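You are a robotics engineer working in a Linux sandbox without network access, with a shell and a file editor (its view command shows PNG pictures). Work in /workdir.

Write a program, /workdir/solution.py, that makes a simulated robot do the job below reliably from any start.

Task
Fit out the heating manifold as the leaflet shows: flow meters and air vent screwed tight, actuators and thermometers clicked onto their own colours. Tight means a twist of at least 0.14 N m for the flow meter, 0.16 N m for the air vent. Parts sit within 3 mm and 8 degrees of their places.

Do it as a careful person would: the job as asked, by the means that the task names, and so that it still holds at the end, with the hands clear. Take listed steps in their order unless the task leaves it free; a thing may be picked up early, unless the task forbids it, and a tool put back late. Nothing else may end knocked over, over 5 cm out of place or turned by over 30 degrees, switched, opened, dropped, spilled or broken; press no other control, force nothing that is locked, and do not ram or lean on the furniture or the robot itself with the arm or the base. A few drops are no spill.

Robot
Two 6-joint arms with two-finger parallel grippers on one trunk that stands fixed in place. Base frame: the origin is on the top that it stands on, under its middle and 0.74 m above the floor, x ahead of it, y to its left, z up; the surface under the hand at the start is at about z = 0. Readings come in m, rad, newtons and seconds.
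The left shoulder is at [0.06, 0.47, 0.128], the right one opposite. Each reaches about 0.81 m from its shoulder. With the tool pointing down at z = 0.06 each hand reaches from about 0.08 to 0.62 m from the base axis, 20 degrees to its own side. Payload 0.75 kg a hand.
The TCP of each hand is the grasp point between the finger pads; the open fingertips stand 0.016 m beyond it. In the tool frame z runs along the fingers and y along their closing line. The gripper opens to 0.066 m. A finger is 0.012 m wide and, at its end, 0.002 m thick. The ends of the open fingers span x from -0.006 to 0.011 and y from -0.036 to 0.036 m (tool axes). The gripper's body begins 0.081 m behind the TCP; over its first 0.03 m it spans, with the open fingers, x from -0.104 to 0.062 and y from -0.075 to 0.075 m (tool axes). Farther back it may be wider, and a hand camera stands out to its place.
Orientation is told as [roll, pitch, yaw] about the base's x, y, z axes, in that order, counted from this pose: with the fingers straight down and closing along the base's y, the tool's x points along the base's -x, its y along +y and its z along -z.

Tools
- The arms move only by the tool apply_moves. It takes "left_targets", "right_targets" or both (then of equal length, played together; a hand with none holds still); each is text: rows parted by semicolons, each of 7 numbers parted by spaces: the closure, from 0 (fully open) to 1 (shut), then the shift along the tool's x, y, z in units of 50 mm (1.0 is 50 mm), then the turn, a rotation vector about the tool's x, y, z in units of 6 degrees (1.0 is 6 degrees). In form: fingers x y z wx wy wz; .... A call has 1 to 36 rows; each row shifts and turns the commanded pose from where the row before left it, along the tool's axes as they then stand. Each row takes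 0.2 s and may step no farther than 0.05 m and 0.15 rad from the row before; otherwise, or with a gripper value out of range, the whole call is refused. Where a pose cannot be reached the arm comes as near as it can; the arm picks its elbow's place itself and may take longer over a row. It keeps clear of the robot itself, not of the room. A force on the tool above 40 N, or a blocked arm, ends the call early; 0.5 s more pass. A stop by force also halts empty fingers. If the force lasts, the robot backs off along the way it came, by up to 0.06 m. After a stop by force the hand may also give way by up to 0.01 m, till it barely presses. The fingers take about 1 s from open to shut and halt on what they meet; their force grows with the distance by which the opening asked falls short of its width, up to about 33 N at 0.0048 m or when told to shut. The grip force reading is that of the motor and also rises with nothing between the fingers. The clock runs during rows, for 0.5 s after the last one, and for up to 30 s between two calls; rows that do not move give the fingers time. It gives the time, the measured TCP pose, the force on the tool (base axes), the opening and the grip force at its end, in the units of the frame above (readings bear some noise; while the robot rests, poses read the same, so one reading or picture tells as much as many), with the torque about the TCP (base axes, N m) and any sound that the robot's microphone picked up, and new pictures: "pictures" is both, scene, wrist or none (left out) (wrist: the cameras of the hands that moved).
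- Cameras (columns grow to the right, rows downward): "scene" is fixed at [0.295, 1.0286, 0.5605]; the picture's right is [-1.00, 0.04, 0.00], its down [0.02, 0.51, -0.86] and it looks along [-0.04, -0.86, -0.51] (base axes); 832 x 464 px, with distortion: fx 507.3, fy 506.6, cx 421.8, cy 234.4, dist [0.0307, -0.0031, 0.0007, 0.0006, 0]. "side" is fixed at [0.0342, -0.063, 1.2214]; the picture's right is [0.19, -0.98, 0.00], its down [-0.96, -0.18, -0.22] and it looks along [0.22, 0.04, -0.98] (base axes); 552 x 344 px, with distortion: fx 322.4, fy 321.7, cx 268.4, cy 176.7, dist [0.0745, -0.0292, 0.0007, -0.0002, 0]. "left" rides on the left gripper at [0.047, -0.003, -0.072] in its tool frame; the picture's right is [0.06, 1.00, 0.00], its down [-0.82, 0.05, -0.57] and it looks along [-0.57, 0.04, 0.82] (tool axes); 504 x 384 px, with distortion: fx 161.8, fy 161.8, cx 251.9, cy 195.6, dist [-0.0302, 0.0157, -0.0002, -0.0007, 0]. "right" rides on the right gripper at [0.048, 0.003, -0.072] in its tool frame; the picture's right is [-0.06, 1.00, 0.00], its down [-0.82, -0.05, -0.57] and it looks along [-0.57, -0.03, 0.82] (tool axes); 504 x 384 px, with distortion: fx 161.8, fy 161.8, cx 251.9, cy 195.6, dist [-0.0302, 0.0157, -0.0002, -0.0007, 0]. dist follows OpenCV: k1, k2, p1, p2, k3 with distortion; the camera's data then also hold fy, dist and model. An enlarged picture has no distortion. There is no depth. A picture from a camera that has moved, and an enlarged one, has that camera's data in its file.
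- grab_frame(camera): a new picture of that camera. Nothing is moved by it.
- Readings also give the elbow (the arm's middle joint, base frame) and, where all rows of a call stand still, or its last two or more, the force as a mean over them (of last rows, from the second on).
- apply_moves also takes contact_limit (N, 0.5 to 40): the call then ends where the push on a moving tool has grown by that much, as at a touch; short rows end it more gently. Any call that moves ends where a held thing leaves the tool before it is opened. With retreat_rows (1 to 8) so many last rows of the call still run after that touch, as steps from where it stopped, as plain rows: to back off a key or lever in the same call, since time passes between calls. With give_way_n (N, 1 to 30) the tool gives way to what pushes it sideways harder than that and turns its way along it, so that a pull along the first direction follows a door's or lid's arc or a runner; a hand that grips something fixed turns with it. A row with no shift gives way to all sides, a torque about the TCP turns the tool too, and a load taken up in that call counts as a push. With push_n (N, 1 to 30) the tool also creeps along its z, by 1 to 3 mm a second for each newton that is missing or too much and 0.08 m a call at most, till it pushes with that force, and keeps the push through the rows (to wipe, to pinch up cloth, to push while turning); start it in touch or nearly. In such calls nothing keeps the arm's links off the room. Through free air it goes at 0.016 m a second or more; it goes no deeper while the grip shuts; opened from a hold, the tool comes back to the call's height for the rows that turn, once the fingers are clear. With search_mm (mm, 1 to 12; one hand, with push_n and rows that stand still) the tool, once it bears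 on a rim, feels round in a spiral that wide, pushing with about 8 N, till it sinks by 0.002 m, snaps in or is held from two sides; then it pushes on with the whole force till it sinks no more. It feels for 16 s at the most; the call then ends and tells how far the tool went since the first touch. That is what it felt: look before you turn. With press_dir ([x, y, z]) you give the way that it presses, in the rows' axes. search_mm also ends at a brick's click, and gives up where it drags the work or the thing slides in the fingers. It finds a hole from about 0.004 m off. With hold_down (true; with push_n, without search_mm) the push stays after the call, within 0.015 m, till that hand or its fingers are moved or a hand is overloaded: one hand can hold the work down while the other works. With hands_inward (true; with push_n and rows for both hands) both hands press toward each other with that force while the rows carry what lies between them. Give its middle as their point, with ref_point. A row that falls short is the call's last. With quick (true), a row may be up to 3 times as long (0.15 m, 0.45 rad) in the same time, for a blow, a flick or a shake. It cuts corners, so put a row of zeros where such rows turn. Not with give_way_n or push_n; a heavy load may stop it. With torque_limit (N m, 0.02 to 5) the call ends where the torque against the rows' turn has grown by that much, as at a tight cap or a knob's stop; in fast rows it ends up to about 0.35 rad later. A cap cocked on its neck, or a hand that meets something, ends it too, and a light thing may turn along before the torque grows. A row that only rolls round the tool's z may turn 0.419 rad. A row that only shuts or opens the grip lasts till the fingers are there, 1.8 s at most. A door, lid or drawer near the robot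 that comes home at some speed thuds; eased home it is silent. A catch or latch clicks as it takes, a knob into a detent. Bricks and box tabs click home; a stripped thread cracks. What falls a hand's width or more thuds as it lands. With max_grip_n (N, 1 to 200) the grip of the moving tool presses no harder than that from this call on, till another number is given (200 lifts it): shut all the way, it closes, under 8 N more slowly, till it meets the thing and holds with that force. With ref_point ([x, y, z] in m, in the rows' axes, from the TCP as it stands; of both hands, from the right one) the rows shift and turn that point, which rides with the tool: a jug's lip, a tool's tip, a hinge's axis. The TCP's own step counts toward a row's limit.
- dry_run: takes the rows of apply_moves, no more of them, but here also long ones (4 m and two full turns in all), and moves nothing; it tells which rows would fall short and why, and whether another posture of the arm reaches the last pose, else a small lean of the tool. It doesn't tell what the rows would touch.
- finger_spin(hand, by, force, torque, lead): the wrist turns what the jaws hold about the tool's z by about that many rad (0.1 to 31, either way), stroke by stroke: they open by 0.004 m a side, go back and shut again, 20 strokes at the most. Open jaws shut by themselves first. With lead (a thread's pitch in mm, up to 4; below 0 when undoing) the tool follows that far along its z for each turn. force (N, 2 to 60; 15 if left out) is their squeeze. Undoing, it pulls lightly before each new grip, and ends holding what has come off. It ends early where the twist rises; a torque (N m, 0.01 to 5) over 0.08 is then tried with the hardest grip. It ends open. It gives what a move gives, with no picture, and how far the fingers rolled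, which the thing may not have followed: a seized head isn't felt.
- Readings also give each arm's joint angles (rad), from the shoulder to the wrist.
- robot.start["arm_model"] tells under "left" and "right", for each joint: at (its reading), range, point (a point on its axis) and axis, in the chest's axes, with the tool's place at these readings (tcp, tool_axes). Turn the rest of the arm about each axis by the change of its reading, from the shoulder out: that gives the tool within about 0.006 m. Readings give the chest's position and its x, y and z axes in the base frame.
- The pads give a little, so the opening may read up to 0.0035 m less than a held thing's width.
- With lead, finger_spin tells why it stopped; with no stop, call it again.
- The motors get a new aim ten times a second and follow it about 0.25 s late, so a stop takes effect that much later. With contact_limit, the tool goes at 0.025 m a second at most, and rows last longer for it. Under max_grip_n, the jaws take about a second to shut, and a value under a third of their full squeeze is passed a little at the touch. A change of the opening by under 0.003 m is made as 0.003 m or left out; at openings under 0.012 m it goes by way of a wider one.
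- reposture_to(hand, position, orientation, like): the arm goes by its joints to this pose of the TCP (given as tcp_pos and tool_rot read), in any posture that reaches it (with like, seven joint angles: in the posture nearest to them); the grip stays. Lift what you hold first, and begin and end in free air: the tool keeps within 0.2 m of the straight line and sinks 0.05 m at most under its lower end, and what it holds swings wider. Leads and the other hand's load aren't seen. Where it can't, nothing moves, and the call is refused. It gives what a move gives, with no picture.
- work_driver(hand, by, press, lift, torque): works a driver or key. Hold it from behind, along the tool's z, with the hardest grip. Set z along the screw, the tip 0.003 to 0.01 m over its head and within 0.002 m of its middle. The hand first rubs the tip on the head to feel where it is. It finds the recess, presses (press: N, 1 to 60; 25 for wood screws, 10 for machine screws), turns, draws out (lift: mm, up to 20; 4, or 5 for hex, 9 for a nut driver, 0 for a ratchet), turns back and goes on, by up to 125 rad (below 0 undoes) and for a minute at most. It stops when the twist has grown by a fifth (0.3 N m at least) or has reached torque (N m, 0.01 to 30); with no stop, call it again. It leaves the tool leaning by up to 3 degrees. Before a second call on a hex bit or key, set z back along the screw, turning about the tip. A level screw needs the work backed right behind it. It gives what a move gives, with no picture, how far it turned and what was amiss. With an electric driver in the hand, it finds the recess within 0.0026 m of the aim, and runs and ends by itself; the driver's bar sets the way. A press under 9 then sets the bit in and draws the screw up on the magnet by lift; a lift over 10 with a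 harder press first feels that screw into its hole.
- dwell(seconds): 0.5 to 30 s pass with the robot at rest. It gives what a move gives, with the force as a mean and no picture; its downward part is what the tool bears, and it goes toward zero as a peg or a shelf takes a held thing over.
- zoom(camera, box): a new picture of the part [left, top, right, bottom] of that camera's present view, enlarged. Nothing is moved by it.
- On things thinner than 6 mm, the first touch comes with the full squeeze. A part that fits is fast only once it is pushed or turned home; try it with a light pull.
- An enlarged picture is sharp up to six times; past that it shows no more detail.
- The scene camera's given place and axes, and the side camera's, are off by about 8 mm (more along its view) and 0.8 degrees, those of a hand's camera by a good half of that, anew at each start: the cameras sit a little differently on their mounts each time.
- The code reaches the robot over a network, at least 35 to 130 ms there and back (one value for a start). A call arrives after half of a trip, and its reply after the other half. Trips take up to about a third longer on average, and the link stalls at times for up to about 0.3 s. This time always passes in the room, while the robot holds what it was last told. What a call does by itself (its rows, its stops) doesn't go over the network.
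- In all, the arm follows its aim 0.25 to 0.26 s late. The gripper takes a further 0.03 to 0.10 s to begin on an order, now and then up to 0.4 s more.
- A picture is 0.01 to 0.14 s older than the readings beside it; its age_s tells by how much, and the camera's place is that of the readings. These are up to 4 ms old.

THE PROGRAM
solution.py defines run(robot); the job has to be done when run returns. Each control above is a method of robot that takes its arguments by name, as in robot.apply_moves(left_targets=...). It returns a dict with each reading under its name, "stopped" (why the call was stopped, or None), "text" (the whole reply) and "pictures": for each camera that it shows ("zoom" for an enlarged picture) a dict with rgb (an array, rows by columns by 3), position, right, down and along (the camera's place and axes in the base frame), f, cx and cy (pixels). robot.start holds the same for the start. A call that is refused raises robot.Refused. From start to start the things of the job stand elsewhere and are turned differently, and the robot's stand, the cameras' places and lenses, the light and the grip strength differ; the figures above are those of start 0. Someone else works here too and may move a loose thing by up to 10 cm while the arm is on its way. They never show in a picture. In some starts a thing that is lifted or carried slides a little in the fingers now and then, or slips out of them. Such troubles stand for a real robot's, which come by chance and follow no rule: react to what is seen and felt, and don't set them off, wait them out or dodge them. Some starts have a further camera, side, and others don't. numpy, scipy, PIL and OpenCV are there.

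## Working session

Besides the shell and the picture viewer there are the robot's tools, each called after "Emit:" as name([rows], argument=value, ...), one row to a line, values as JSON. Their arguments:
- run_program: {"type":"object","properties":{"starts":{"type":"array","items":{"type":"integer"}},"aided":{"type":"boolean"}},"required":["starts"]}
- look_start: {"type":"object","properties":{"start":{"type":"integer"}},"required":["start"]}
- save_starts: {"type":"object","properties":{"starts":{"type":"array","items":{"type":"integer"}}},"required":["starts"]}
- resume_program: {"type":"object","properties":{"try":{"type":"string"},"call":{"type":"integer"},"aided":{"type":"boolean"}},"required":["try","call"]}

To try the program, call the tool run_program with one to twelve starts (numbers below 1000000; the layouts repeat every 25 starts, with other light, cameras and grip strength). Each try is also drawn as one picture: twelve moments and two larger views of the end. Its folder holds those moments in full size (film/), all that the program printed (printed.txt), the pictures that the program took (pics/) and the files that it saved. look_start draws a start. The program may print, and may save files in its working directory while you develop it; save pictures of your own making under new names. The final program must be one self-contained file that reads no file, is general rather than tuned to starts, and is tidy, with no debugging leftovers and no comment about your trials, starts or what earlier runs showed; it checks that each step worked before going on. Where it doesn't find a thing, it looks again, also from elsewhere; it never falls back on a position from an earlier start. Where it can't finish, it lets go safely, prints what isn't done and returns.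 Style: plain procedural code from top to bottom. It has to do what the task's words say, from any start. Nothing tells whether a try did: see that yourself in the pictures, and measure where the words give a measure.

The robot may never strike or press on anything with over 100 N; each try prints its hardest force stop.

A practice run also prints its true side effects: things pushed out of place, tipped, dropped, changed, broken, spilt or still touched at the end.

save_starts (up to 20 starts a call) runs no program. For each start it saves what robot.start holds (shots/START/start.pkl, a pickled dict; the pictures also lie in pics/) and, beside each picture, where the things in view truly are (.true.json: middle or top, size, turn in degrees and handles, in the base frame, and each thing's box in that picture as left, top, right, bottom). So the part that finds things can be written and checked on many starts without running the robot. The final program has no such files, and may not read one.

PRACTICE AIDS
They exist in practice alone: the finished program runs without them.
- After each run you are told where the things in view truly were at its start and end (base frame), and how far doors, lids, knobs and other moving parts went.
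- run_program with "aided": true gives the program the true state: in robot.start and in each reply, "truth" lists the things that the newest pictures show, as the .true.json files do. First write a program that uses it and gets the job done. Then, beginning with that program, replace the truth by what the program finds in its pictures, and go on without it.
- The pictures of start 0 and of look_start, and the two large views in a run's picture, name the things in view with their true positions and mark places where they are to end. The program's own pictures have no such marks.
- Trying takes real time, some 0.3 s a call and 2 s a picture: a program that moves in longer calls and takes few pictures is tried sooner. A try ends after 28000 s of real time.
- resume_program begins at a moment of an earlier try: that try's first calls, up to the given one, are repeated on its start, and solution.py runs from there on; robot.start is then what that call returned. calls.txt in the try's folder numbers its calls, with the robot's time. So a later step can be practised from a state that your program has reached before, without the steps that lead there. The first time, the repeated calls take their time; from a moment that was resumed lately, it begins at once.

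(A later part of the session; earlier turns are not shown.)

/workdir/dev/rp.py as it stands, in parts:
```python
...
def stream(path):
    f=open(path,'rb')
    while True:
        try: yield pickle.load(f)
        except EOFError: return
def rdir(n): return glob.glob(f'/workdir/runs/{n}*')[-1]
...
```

```bash
cd /workdir && cat dev/spy.py dev/x2.py dev/x3.py dev/build.py dev/rp.py dev/mont.py; cat rx py; ls runs
```

```text
# ======== dev harness (not in the final file)
import pickle as _pk, time as _tm, os as _os
np.set_printoptions(precision=2, suppress=True, linewidth=220)
_D = dict(n=0, t0=_tm.time(), out=None, shown=0, views=0, dir='.')
def note(*a):
    if _D['out'] is None: _D['out'] = open(_D['dir'] + '/out.txt', 'w')
    print(f"[{_D['n']}]", *[f'{x:.3f}' if isinstance(x, (float, np.floating)) else x for x in a], file=_D['out'], flush=True)
def show(view, things, tag, others=()):
    img = cv2.resize(view['rgb'][..., ::-1], None, fx=2, fy=2, interpolation=cv2.INTER_CUBIC)
    for c in cv2.findContours(view['masked'], cv2.RETR_LIST, cv2.CHAIN_APPROX_SIMPLE)[0]: cv2.polylines(img, [c * 2], True, (255, 0, 255), 1)
    for u in project(view, edges_of(view, things, depth_map(view, list(things) + list(others)))[0]): cv2.circle(img, tuple(np.round(((u + .5) * 2 - .5) * 8).astype(int)), 8, (0, 255, 0), -1, cv2.LINE_AA, 3)
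    _os.makedirs(_D['dir'] + '/dbg', exist_ok=True); cv2.imwrite(f"{_D['dir']}/dbg/{_D['n']:04d}_{_D['shown'] % 100:02d}{tag.replace(' ', '_')}.jpg", img); _D['shown'] += 1
def keep_view(arm, view):
    view['n'] = _D['n']
    with open(_D['dir'] + '/views.pkl', 'ab') as f: _pk.dump(dict({k: v for k, v in view.items() if k not in ('rgb', 'lab', 'masked')}, side=arm['side'], gap=arm['gap'], errors=arm['errors'], held=arm['held']), f)
def save_job(job, name):
    j = dict(job, arms=[{k: v for k, v in a.items() if k not in ('robot', 'reply')} for a in job['arms']]); j.pop('robot', None)
    _pk.dump(j, open(f"{_D['dir']}/job_{name}.pkl", 'wb')); note('saved', name)
def load_job(robot, path):
    job = _pk.load(open(path, 'rb'))
    for a in job['arms']:
        a['robot'] = robot; a.setdefault('pressing', False); take_readings(a, robot.start)
    return job
class Spy:
    def __init__(s, robot):
        s.r = robot; s.start = robot.start; s.Refused = robot.Refused; s.f = open('calls.pkl', 'wb'); _pk.dump(('start', {}, robot.start), s.f); s.f.flush()
    def __getattr__(s, name):
        def call(**k):
            r = getattr(s.r, name)(**k); _D['n'] += 1; _D['truth'] = r.get('truth', _D.get('truth'))
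            d = dict(r, pictures={c: dict(p, rgb=cv2.imencode('.png', p['rgb'], [16, 1])[1]) for c, p in r.get('pictures', {}).items()})
            _pk.dump((name, k, d), s.f); s.f.flush()
            extra = [l for l in r.get('text','').split('\n') if not l.startswith(('left_', 'right_', 'time_s', 'chest', 'left joints', 'right joints', 'stops so far')) and l.strip()]
            if name != 'zoom' and (extra or r.get('stopped')): note('   >', name, {a: b for a, b in k.items() if 'targets' not in a}, ' | '.join(extra)[:400])
            return r
        return call
_run = run
def run(robot):
    try: _run(Spy(robot) if type(robot).__name__ != 'Replay' else robot)
    finally: note('real s', _tm.time() - _D['t0'], 'cpu', _tm.process_time())
def state(arm, goal=None, tag=''):
    r = arm['reply']; s = arm['side']; p, R = tool_pose(arm); pa = tool_pose(arm, arm['aim'])[0]
    f = moved(arm['held'], p, R) if arm['held'] else None
    note(tag, 'foot-goal' if f else 'tcp-goal', ((f['foot'] if f else p) - goal['foot']) * 1000, 'tilt', np.degrees((f['axis'] if f else -R[:, 2])[:2]), 'aim-tcp', (pa - p) * 1000, 'F', np.array(r.get(s + '_mean force', r[s + '_contact_force'])), 'M', np.array(r[s + '_moment']), 'gap', arm['gap'] * 1000, 't', r['time_s'])
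def peek(arm, point, tag, things=(), margin=.04):
    v = look(arm, np.array(point), margin); show(v, list(things), tag); return v
def scene_peek(robot, point, tag, half=45):
    c = robot.grab_frame(camera='scene')['pictures']['scene'] if 'scene' not in _D else _D['scene']; _D['scene'] = c
    d = np.array(point) - c['position']; u = np.array([d @ c['right'], d @ c['down']]) / (d @ c['along']) * c['f'] + [c['cx'], c['cy']]
    im = robot.zoom(camera='scene', box=[int(u[0] - half * 1.8), int(u[1] - half), int(u[0] + half * 1.8), int(u[1] + half)])['pictures']['zoom']['rgb']
    _os.makedirs('dbg', exist_ok=True); cv2.imwrite(f"dbg/{_D['n']:04d}_scene_{tag}.jpg", im[..., ::-1])
def st(arm, goal, thing=None):
    f = moved(thing or arm['held'], *tool_pose(arm)); r = arm['reply']; s = arm['side']
    return ','.join(f'{x:.1f}' for x in (f['foot'] - goal['foot']) * 1000) + f" t{np.degrees(angle_between(f['axis'], goal['axis'])):.1f} Fz{r.get(s + '_mean force', r[s + '_contact_force'])[2]:.0f}"
def prepare(robot):
    job = dict(arms=[make_arm(robot, side) for side in SHOULDERS], manifold=None, parts=[], wood=np.array([.23, .38, 5.1]),
               leaflet=leaflet_body(np.array([.42, 0, 0]), 0, .45), surveyed=False)
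    for arm in job['arms']:
        calibrate_on_manifold(job, arm)
    note(job['manifold'][0] * 1000, [a['errors'] * 1000 for a in job['arms']])
    find_leaflet(job)
    survey(job, KIT)
    job['surveyed'] = True
    note('parts', len(job['parts']))
    save_job(job, 'ready')
    return job
def run(robot):
    job = prepare(robot)
    ports = ports_at(*job['manifold'])
    goal = solid('flow meter', ports[3]['foot'] + UP * MOUNTS['meter']['level'])
    arm, part, place, grasp, q0, q1 = plan_carry(job, goal)
    pick(job, arm, part, grasp, q0)
    if place is goal:
        goal = hover(job, arm, goal, q1)
        job['goal'] = goal; save_job(job, 'hover')
def rolls(a, most=.41):
    n = int(np.ceil(abs(a) / most)); return np.tile([0, 0, 0, 0, 0, a / n], (n, 1))
def run(robot):
    job = load_job(robot, '/workdir/runs/022_start5/job_top.pkl'); arm = job['arms'][1]; goal = job['goal']; top = solid('flow meter', [0, 0, .006 + .0206], [0, 0, -1]); part = job['parts'][-1]
    def say(t): r = arm['reply']; note(t, st(arm, goal, top), 'q5 %.3f gap %.1f grip %.1f Mz %.2f t %.1f' % (arm['q'][5], arm['gap'] * 1000, r['right_gripper_force'], r['right_moment'][2], r['time_s']))
    def again():
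        arm['closure'] = closure_for(.033); send(arm, np.vstack([np.zeros(6), rolls(-2.7 - arm['q'][5])])); say('back')
        p = measure_mounted(job, arm, goal, .007) or part
        settle(arm, top, raised(goal, (p['foot'] - goal['foot'])[2] + .002), .0015, 3)
        arm['closure'] = 1; send(arm, np.zeros((1, 6))); say('grip')
    for k in range(3):
        again(); send(arm, rolls(5.4), torque_limit=.2); say('fwd')
    for k in range(3):
        again(); hot = 0
        for k in range(18):
            send(arm, rolls(.3)); say('step'); hot += arm['reply']['right_moment'][2] > .22
            if hot > 2: break
    again()
"""build.py [final | experiment file]: joins src/*.py into solution.py"""
import sys, glob
text=''.join(open(f).read() for f in sorted(glob.glob('/workdir/src/*.py')))
if sys.argv[1:]==['final']:
    text=''.join(l for l in text.splitlines(True) if '#dbg' not in l).rstrip()+'\n'
else:
    for f in sys.argv[1:]: text+='\n'+open(f).read()
    text+=open('/workdir/dev/spy.py').read()
open('/workdir/solution.py','w').write(text)
import sys, glob, pickle; sys.path[:0]=['/workdir/dev']
from mont import mont
_t=''.join(open(f).read() for f in sorted(glob.glob('/workdir/src/*.py')))
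if 'def run(' not in _t: _t+='\ndef run(robot): pass\n'
open('/tmp/sol_dev.py','w').write(_t+open('/workdir/dev/spy.py').read())
exec(compile(open('/tmp/sol_dev.py').read(),'/tmp/sol_dev.py','exec'))
_D['dir']='/tmp/rp'; _os.makedirs('/tmp/rp',exist_ok=True); D=_D
def stream(path):
    f=open(path,'rb')
    while True:
        try: yield pickle.load(f)
        except EOFError: return
def rdir(n): return glob.glob(f'/workdir/runs/{n}*')[-1]
def dec(p): return dict(p,rgb=cv2.imdecode(p['rgb'],1)) if p['rgb'].ndim<3 else p
def load(run):
    run=rdir(run); calls=list(stream(run+'/calls.pkl')); views={v['n']:v for v in stream(run+'/views.pkl')}
    class R0: start=calls[0][2]
    def view(n,errors=None):
        v=views[n]; arm=make_arm(R0,v['side']) if 'pictures' in R0.start and v['side'] in R0.start['pictures'] else dict(v['arm'])
        arm.update(q=v['q'],gap=v['gap'],errors=v['errors'] if errors is None else errors[v['side']],held=v['held'])
        class R1:
            def zoom(**k): return dict(pictures=dict(zoom=dec(calls[n][2]['pictures']['zoom'])))
        arm['robot']=R1; D['n']=n; return arm,look(arm,np.zeros(3),.1)
    return calls,views,view
class Replay:
    """feeds logged replies to the program, whatever it asks"""
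    def __init__(s,run): s.calls=list(stream(rdir(run)+'/calls.pkl')); s.start=s.calls[0][2]; s.Refused=ValueError; D['n']=0
    def __getattr__(s,name):
        def call(**k):
            D['n']+=1; nm,kk,r=s.calls[D['n']]; assert nm==name,(D['n'],nm,name)
            return dict(r,pictures={c:dec(p) for c,p in r['pictures'].items()})
        return call
def keep_view(arm,view): view['n']=D['n']
def dbg(pattern,cols=3,w=600,run=None):
    fs=sorted(sum([glob.glob((rdir(run) if run else '/tmp/rp')+'/dbg/'+p) for p in pattern.split()],[])); mont(fs,cols,w=w,labels=[f.split('/')[-1][:-4] for f in fs])
import time, os
def dataset(r):
    calls,views,view=load(r); job=pickle.load(open(rdir(r)+'/job_cal2.pkl','rb')); err={a['side']:a['errors'] for a in job['arms']}
    ns=[int(l.split()[-1]) for l in open(rdir(r)+'/out.txt') if 'survey' in l]
    job['furniture']=[]
    return job,calls,lambda n: view(n,err),ns,views
def ortho(view,o,u,v,w,h,res=.001):
    a,b=np.meshgrid(np.arange(w)*res,np.arange(h)*res); P=np.array(o)+a[...,None]*np.array(u)+b[...,None]*np.array(v)
    px=np.float32(project(view,P)); return cv2.remap(view['rgb'][...,::-1].copy(),px[...,0],px[...,1],cv2.INTER_CUBIC)
SETS=['011_start6']+['012_start%d'%k for k in (1,2,3,5,7)]
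import sys, cv2, numpy as np
def mont(ims, cols, out='/tmp/a.png', w=None, labels=None):
    ims=[cv2.imread(i) if isinstance(i,str) else i for i in ims]
    w=w or ims[0].shape[1]
    ims=[cv2.resize(i,(w,int(round(i.shape[0]*w/i.shape[1]))),interpolation=cv2.INTER_AREA) for i in ims]
    h=max(i.shape[0] for i in ims)
    ims=[np.vstack([i,np.zeros((h-i.shape[0],w,3),np.uint8)]) for i in ims]
    if labels:
        for i,l in zip(ims,labels): cv2.putText(i,l,(3,13),0,.45,(0,0,0),3); cv2.putText(i,l,(3,13),0,.45,(0,255,255),1)
    while len(ims)%cols: ims.append(np.zeros_like(ims[0]))
    cv2.imwrite(out,np.vstack([np.hstack(ims[r:r+cols]) for r in range(0,len(ims),cols)]))
if __name__=='__main__':
    cols=int(sys.argv[1]); w=int(sys.argv[2]); fs=sys.argv[3:]
    mont(fs,cols,w=w,labels=[f.split('/')[-1][:-4] for f in fs])
def plot(x,y,title='',line=False,size=260):
    im=np.full((size,size,3),255,np.uint8); x,y=np.array(x,float),np.array(y,float)
    u=np.int32(np.column_stack([20+(x-x.min())/(np.ptp(x)+1e-9)*(size-30),size-20-(y-y.min())/(np.ptp(y)+1e-9)*(size-45)]))
    if line: cv2.polylines(im,[u],False,(200,180,150),1)
    for p in u: cv2.circle(im,tuple(map(int,p)),2,(160,0,0),-1)
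    cv2.putText(im,f'{title} y {y.min():.2f}..{y.max():.2f}',(3,12),0,.4,(0,0,0)); cv2.putText(im,f'x {x.min():.1f}..{x.max():.1f}',(3,size-4),0,.4,(0,0,0)); cv2.rectangle(im,(0,0),(size,size),(0,0,0)); return im
#!/bin/sh
# runs a script inside the replay namespace
PYTHONPATH=/workdir/dev:$PYTHONPATH exec python3 -c "
import sys
exec(open('/workdir/dev/rp.py').read())
sys.argv=sys.argv[1:]
exec(compile(open(sys.argv[0]).read(),sys.argv[0],'exec'))" "$@"
#!/bin/sh
PYTHONPATH=/workdir/dev:$PYTHONPATH exec python3 "$@"
002_start0
003_start0
004_start0
005_start0
006_start0
006_start4
006_start9
007_start4
008_start4
009_start6
010_start6
011_start6
012_start1
012_start2
012_start3
012_start5
012_start7
013_start1
013_start5
014_start5
015_start5
016_start5
017_start1
018_start5
019_start5
020_start5
021_start5
022_start5
023_start5
024_start5
025_start5
```

View /workdir/start0/pics/000_scene.png

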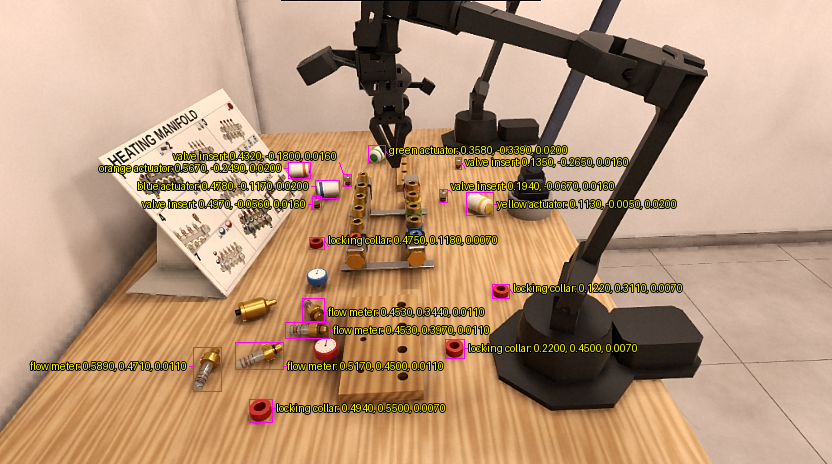

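```bash
cd /workdir && cat runs/025_start5/out.txt | cut -c1-200 | head -120; ls runs/025_start5 runs/013_start5; cat runs/013_start5/out.txt | grep -v -E "seek|again|found" | cut -c1-250 | head -30
```

```text
[1] back -0.1,1.7,8.0 t0.3 Fz-0 q5 -2.695 gap 33.0 grip 0.1 Mz 0.02 t 256.2
[2]   mounted 0.751 440 [-0.34 -0.42  5.25] [0.03 0.23]
[3]   settle [-0.83  0.74  1.  ]
[4] grip 0.2,0.1,7.8 t0.1 Fz1 q5 -2.695 gap 23.4 grip 33.2 Mz 0.02 t 258.4
[5] fwd -0.1,0.2,7.0 t0.1 Fz-0 q5 2.689 gap 23.4 grip 33.0 Mz 0.08 t 262.0
[6] back 0.2,-0.6,7.2 t0.4 Fz-1 q5 -2.678 gap 33.6 grip 0.0 Mz 0.01 t 265.8
[7]   mounted 0.738 433 [-0.14 -0.14  3.91] [-0.06  0.2 ]
[8]   settle [-0.11  1.26  1.45]
[9]   settle [-0.22  0.33 -0.15]
[10] grip 0.1,0.2,4.5 t0.2 Fz2 q5 -2.689 gap 23.4 grip 32.8 Mz 0.01 t 269.0
[11] fwd -0.3,0.0,3.4 t0.1 Fz0 q5 2.701 gap 23.4 grip 33.0 Mz 0.02 t 272.4
[12] back 0.6,-2.0,3.4 t0.4 Fz-3 q5 -2.680 gap 33.6 grip 0.1 Mz 0.00 t 276.7
[13]   mounted 0.728 403 [-0.29 -0.37  2.52] [-0.03  0.19]
[14]   settle [-0.86 -0.88 -0.38]
[15] grip -0.0,-0.1,4.0 t0.1 Fz0 q5 -2.687 gap 23.4 grip 33.0 Mz 0.03 t 278.8
[16] fwd -0.2,0.3,3.3 t0.2 Fz-0 q5 2.691 gap 23.4 grip 33.0 Mz 0.06 t 282.2
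[17] back -1.7,-0.2,3.4 t0.4 Fz-0 q5 -2.673 gap 33.6 grip 0.0 Mz 0.05 t 285.9
[18]   mounted 0.742 413 [-0.04 -0.44  1.72] [-0.4   0.06]
[19]   settle [ 0.48 -0.25 -0.36]
[20] grip 1.4,0.9,3.2 t0.4 Fz0 q5 -2.676 gap 23.4 grip 33.0 Mz 0.01 t 288.1
[21] step 1.6,0.5,3.2 t0.3 Fz0 q5 -2.387 gap 23.4 grip 32.5 Mz 0.03 t 288.9
[22] step 1.6,-0.3,3.4 t0.2 Fz0 q5 -2.092 gap 23.4 grip 32.9 Mz 0.06 t 289.6
[23] step 1.5,-0.9,3.4 t0.2 Fz0 q5 -1.793 gap 23.4 grip 32.9 Mz 0.07 t 290.4
[24] step 1.2,-1.2,3.1 t0.3 Fz5 q5 -1.493 gap 23.4 grip 32.5 Mz 0.09 t 291.2
[25] step 0.8,-1.5,3.1 t0.3 Fz4 q5 -1.199 gap 23.4 grip 32.8 Mz 0.12 t 291.9
[26] step 0.5,-1.9,3.2 t0.4 Fz3 q5 -0.896 gap 23.4 grip 33.0 Mz 0.07 t 292.7
[27] step -0.1,-1.9,3.1 t0.4 Fz0 q5 -0.593 gap 23.4 grip 33.0 Mz 0.08 t 293.5
[28] step -0.5,-1.8,3.2 t0.5 Fz1 q5 -0.296 gap 23.4 grip 33.1 Mz 0.12 t 294.3
[29] step -0.5,-1.1,3.1 t0.3 Fz0 q5 -0.008 gap 23.4 grip 33.1 Mz 0.25 t 295.2
[30] step -0.1,-0.2,3.3 t0.2 Fz2 q5 0.281 gap 23.4 grip 33.2 Mz 0.31 t 296.1
[31] step -0.2,-0.3,3.6 t0.2 Fz0 q5 0.578 gap 23.4 grip 33.1 Mz 0.34 t 296.9
[32] back 0.4,1.3,4.3 t0.3 Fz-0 q5 -2.647 gap 33.6 grip 0.1 Mz -0.05 t 299.6
[33]   mounted 0.742 407 [-0.23 -0.35  0.74] [-0.2   0.08]
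[34]   settle [1.25 1.81 1.54]
[35]   settle [0.66 0.42 0.53]
[36] grip 0.5,0.3,3.3 t0.0 Fz1 q5 -2.650 gap 23.4 grip 33.0 Mz 0.00 t 302.8
[37] step 0.7,0.1,3.3 t0.0 Fz4 q5 -2.374 gap 23.4 grip 32.8 Mz 0.22 t 303.7
[38] step 1.0,-0.4,3.2 t0.1 Fz8 q5 -2.076 gap 23.4 grip 33.2 Mz 0.22 t 304.5
[39] step 0.9,-0.8,3.2 t0.1 Fz7 q5 -1.774 gap 23.7 grip 32.9 Mz 0.28 t 305.3
[40] step 0.4,-0.6,3.3 t0.1 Fz6 q5 -1.473 gap 23.4 grip 33.0 Mz 0.17 t 306.1
[41] step -0.5,0.5,3.1 t0.2 Fz6 q5 -1.173 gap 23.4 grip 33.0 Mz 0.18 t 306.9
[42] step 0.0,-0.6,3.2 t0.1 Fz0 q5 -0.879 gap 23.4 grip 32.7 Mz 0.19 t 307.6
[43] step -0.2,0.9,3.2 t0.3 Fz6 q5 -0.578 gap 23.4 grip 32.9 Mz 0.32 t 308.4
[44] step -0.3,-0.7,3.3 t0.2 Fz2 q5 -0.277 gap 23.4 grip 32.8 Mz 0.26 t 309.3
[45] back -1.8,-1.1,1.6 t0.5 Fz2 q5 -2.658 gap 33.6 grip 0.1 Mz 0.00 t 311.4
[46]   mounted 0.754 402 [-0.32 -0.25  0.86] [-0.15  0.14]
[47]   settle [-1.65 -0.95 -1.22]
[48]   settle [-0.95 -1.25 -1.21]
[49]   settle [-0.1   0.28 -1.29]
[50] grip 1.0,0.5,1.9 t0.3 Fz-1 q5 -2.639 gap 24.9 grip 32.8 Mz -0.15 t 315.7
[51] step 0.6,0.3,1.9 t0.1 Fz0 q5 -2.410 gap 24.3 grip 33.3 Mz 0.43 t 316.6
[52] step 6.5,-0.2,2.5 t0.8 Fz0 q5 -2.068 gap 22.8 grip 32.8 Mz 0.04 t 317.4
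[53] step 9.6,-3.4,2.9 t0.6 Fz-0 q5 -1.765 gap 19.8 grip 32.7 Mz 0.00 t 318.2
[54]    > apply_moves {} stopped in row 1 (right hand): the held thing left the tool; the commanded pose is now the measured one
[54] step 15.1,-10.5,2.9 t0.8 Fz1 q5 -1.504 gap 3.9 grip 33.0 Mz 0.04 t 319.6
[55] step 13.8,-15.8,2.9 t1.9 Fz4 q5 -1.250 gap 3.0 grip 32.7 Mz 0.41 t 320.4
[56] step 15.2,-17.3,2.3 t1.8 Fz3 q5 -0.951 gap 2.1 grip 33.1 Mz 0.41 t 321.1
[57] back 23.9,-6.4,6.8 t1.8 Fz-2 q5 -2.605 gap 33.9 grip 3.1 Mz -0.41 t 323.3
[58]   mounted 0.237 217 [0.3  0.   0.37] [-0.   -0.44]
[59]   settle [17.95 -9.75  0.93]
[60]   settle [17.44 -9.86  1.02]
[61]   settle [-9.36 -3.72 -4.19]
[62] grip -6.8,-7.7,3.1 t2.1 Fz4 q5 -2.580 gap 24.3 grip 33.0 Mz -0.02 t 332.8
[62] real s 77.939 cpu 2.218
runs/013_start5:
calls.pkl
calls.txt
dbg
film
film.png
job_hover.pkl
job_ready.pkl
out.txt
pics
printed.txt
solution.py
views.pkl

runs/025_start5:
calls.pkl
calls.txt
dbg
film
film.png
out.txt
pics
printed.txt
solution.py
views.pkl
[48] [223.3    2.87  91.96] [array([ 14.16,   2.63,  -0.54, -24.95,  26.77, -41.82,  -4.64,   0.09,  13.86, -12.29,  -9.35,  -0.5 ,   0.09,   0.63,  -0.28,  -2.22,  -5.42,   0.02]), array([  5.8 ,  -0.76,   4.09,   2.45, -13.07, -34.09,   1.17,   2.7
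[51] leaflet 0.681 -3.000 [457.3   54.87]
[55] leaflet 0.906 -3.000 [457.3   54.87]
[84] parts 19
[84] saved ready
[84] plan flow meter [ 2.29 -9.   -9.   -9.    1.8  -9.    1.41 -9.  ] mount [2. 2.] pick [ 1.9  -1.    1.41 -1.    1.83 -1.    1.8  -1.  ]
[84]    -> 2.287 left [371.21 526.05  12.13] direct 0.023 [19.84  0.   21.3 ] -60.000
[88]   settle [ 0.47 -0.27  0.75]
[89]   settle [-0.16  0.02 -0.67]
[90]   gripped 23.400 32.900 [20.55  0.18 19.42] [-0.86 -0.   -0.5 ] [19.84  0.   21.3 ]
[93]   held 0.815 306 [-0.22  0.02  1.36] [-0.08 -0.07  0.14] sd [  2.98   1.82   0.05  17.81  23.31 999.58]
[93]   goal 0.732 280 [-0.11 -0.33  0.29 -2.65 -0.86 -4.55] sd [0.13 0.26 0.13]
[93] saved hover
[93] real s 170.526 cpu 28.610
```

```bash
cd /workdir && grep -h -i "heard\|sound" runs/*/out.txt | cut -c1-260 | sort | uniq -c | sort -rn | head; cat > /tmp/k.py <<'E'
c=list(stream(rdir('025')+'/calls.pkl'))
print(c[5][2]['text']); print([k for k in c[5][2]])
for r in ('023','024'):
    for n,k,d in stream(rdir(r)+'/calls.pkl'):
        if d.get('stopped'): print(r,d['stopped'])
E
./rx /tmp/k.py; tail -45 runs/024_start5/out.txt | cut -c1-150
```

```text
      1 [12]    > apply_moves {} heard: thud
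time_s: 262.0
left_tcp_pos: [0.2584, 0.4703, 0.3416]
left_tool_rot: [0.004, -0.085, 0.006]
left_contact_force: [-3.3, 0.4, -6.0]
left_moment: [-0.1, -0.23, -0.04]
left_finger_gap: 0.0396
left_gripper_force: 0.1
left_joint angles: [0.002, -0.504, 0.0, 1.66, -0.003, 1.902, 0.005]
left_elbow: [-0.033, 0.4699, 0.4189]
right_tcp_pos: [0.2808, -0.0811, 0.1126]
right_tool_rot: [-0.009, -0.009, -1.637]
right_contact_force: [-1.3, -0.6, -0.1]
right_moment: [-0.13, 0.06, 0.08]
right_finger_gap: 0.0234
right_gripper_force: 33.0
right_joint angles: [1.052, 0.353, 0.0, 1.477, 0.005, 1.323, 2.688]
right_elbow: [0.1389, -0.331, 0.3889]
right joints allow a turn about the tool's z of: [0.349, -5.76]
chest position: [-0.0001, 0.0001, 0.1281]
chest axes: [[1.0, 0.0, -0.0001], [0.0, 1.0, 0.0], [0.0001, 0.0, 1.0]]
['stopped', 'text', 'time_s', 'left_tcp_pos', 'left_tool_rot', 'left_contact_force', 'left_moment', 'left_finger_gap', 'left_gripper_force', 'left_joint angles', 'left_elbow', 'right_tcp_pos', 'right_tool_rot', 'right_contact_force', 'right_moment', 'right_finger_gap', 'right_gripper_force', 'right_joint angles', 'right_elbow', "right joints allow a turn about the tool's z of", 'chest position', 'chest axes', 'pictures']
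023 the jaws are shut, and hold nothing
024 stopped in row 12 (right hand): the torque grew by the amount asked; the commanded pose is now the measured one
[1] back -0.1,1.7,8.0 t0.3 Fz0 q5 -2.686 gap 30.9 grip 0.1 Mz 0.00 t 256.0
[2] grip 1.2,1.0,8.5 t0.1 Fz-0 q5 -2.698 gap 24.0 grip 8.8 Mz 0.03 t 257.4
[3] fwd -0.0,0.3,7.1 t0.2 Fz2 q5 2.691 gap 24.0 grip 8.8 Mz 0.02 t 260.7
[4] back 0.1,1.9,7.1 t0.1 Fz-2 q5 -2.685 gap 30.9 grip 0.0 Mz 0.02 t 264.9
[5] grip 1.1,1.0,7.4 t0.1 Fz-1 q5 -2.683 gap 24.0 grip 9.1 Mz 0.01 t 266.1
[6] fwd -0.1,0.3,6.1 t0.2 Fz2 q5 2.705 gap 24.0 grip 8.5 Mz 0.01 t 271.9
[7] back 0.1,2.6,6.7 t0.2 Fz1 q5 -2.687 gap 30.9 grip 0.1 Mz -0.06 t 275.6
[8] grip 2.3,1.7,6.8 t0.3 Fz0 q5 -2.691 gap 24.0 grip 9.0 Mz 0.01 t 277.0
[9] fwd -0.1,0.8,5.7 t0.3 Fz0 q5 2.697 gap 24.0 grip 9.2 Mz 0.03 t 282.8
[10] back -0.7,2.9,6.9 t0.1 Fz-1 q5 -2.685 gap 30.9 grip 0.0 Mz 0.00 t 287.2
[11] standing 0.437 [2.56 1.13 6.71]
[12] grip 1.7,1.0,6.8 t0.1 Fz0 q5 -2.689 gap 24.0 grip 9.2 Mz -0.04 t 288.8
[13]    > apply_moves {'torque_limit': 0.1} stopped in row 12 (right hand): the torque grew by the amount asked; the commanded pose is now the measure
[13] fwd 5.6,-4.5,5.8 t0.8 Fz1 q5 1.695 gap 24.3 grip 9.7 Mz -0.07 t 293.3
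[14] back 4.8,-0.8,7.0 t0.2 Fz-2 q5 -2.707 gap 31.5 grip 1.2 Mz -0.04 t 296.5
[15] standing 0.408 [3.18 1.91 6.82]
[15] saved snug
[16] grip 0.8,0.3,7.3 t0.3 Fz-0 q5 -2.712 gap 23.4 grip 33.1 Mz -0.06 t 297.8
[17] step 0.8,0.3,7.3 t0.3 Fz0 q5 -2.696 gap 23.4 grip 32.9 Mz 0.18 t 298.8
[18] step 0.9,0.3,7.2 t0.2 Fz-0 q5 -2.650 gap 23.4 grip 32.6 Mz 0.22 t 299.8
[19] step 0.9,0.2,7.2 t0.3 Fz2 q5 -2.600 gap 23.4 grip 32.5 Mz 0.23 t 300.8
[20] step 1.0,0.2,7.2 t0.3 Fz1 q5 -2.541 gap 23.4 grip 32.4 Mz 0.19 t 301.8
[21] step 0.8,-0.0,7.1 t0.4 Fz0 q5 -2.500 gap 23.4 grip 32.9 Mz 0.25 t 302.8
[22] step 0.9,-0.1,7.1 t0.4 Fz-0 q5 -2.451 gap 23.4 grip 33.1 Mz 0.23 t 303.8
[23] step 0.6,-0.1,7.1 t0.4 Fz-0 q5 -2.408 gap 23.4 grip 32.7 Mz 0.33 t 304.7
[24] step 0.6,-0.2,7.1 t0.5 Fz2 q5 -2.349 gap 23.4 grip 32.3 Mz 0.24 t 305.7
[25] step 0.7,-0.2,7.2 t0.3 Fz-0 q5 -2.303 gap 23.4 grip 33.4 Mz 0.30 t 306.7
[26] step 0.6,-0.1,7.2 t0.3 Fz-0 q5 -2.263 gap 23.4 grip 33.1 Mz 0.39 t 307.6
[27] step 0.4,-0.1,7.2 t0.3 Fz-0 q5 -2.132 gap 23.4 grip 32.8 Mz 0.29 t 308.6
[28] step 1.0,-0.2,7.3 t0.4 Fz-0 q5 -2.013 gap 23.4 grip 32.6 Mz 0.29 t 309.6
[29] step 0.6,-0.4,7.2 t0.4 Fz-0 q5 -1.896 gap 23.1 grip 33.2 Mz 0.27 t 310.6
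[30] step 0.7,-0.4,7.3 t0.4 Fz1 q5 -1.758 gap 23.4 grip 32.4 Mz 0.21 t 311.6
[31] step 0.8,-0.6,7.3 t0.5 Fz-0 q5 -1.658 gap 23.4 grip 33.2 Mz 0.36 t 312.5
[32] step 1.2,-1.0,7.2 t0.4 Fz0 q5 -1.537 gap 23.4 grip 33.2 Mz 0.31 t 313.5
[33] step 2.0,-2.0,7.2 t0.6 Fz1 q5 -1.409 gap 23.4 grip 33.5 Mz 0.26 t 314.5
[34] step 3.0,-3.4,7.2 t0.7 Fz-0 q5 -1.276 gap 22.8 grip 33.0 Mz 0.21 t 315.4
[35] step 3.5,-5.2,7.1 t1.0 Fz7 q5 -1.150 gap 22.5 grip 32.8 Mz 0.06 t 316.4
[36] step 3.6,-6.6,7.0 t1.0 Fz8 q5 -1.040 gap 21.6 grip 33.8 Mz 0.20 t 317.4
[37] step 3.4,-8.8,7.0 t1.6 Fz7 q5 -0.917 gap 20.1 grip 33.7 Mz 0.14 t 318.4
[38] step 3.6,-10.9,7.1 t2.0 Fz10 q5 -0.818 gap 18.6 grip 33.2 Mz 0.40 t 319.3
[39] standing 0.492 [0.51 1.88 6.38]
[39] real s 68.919 cpu 1.407
```

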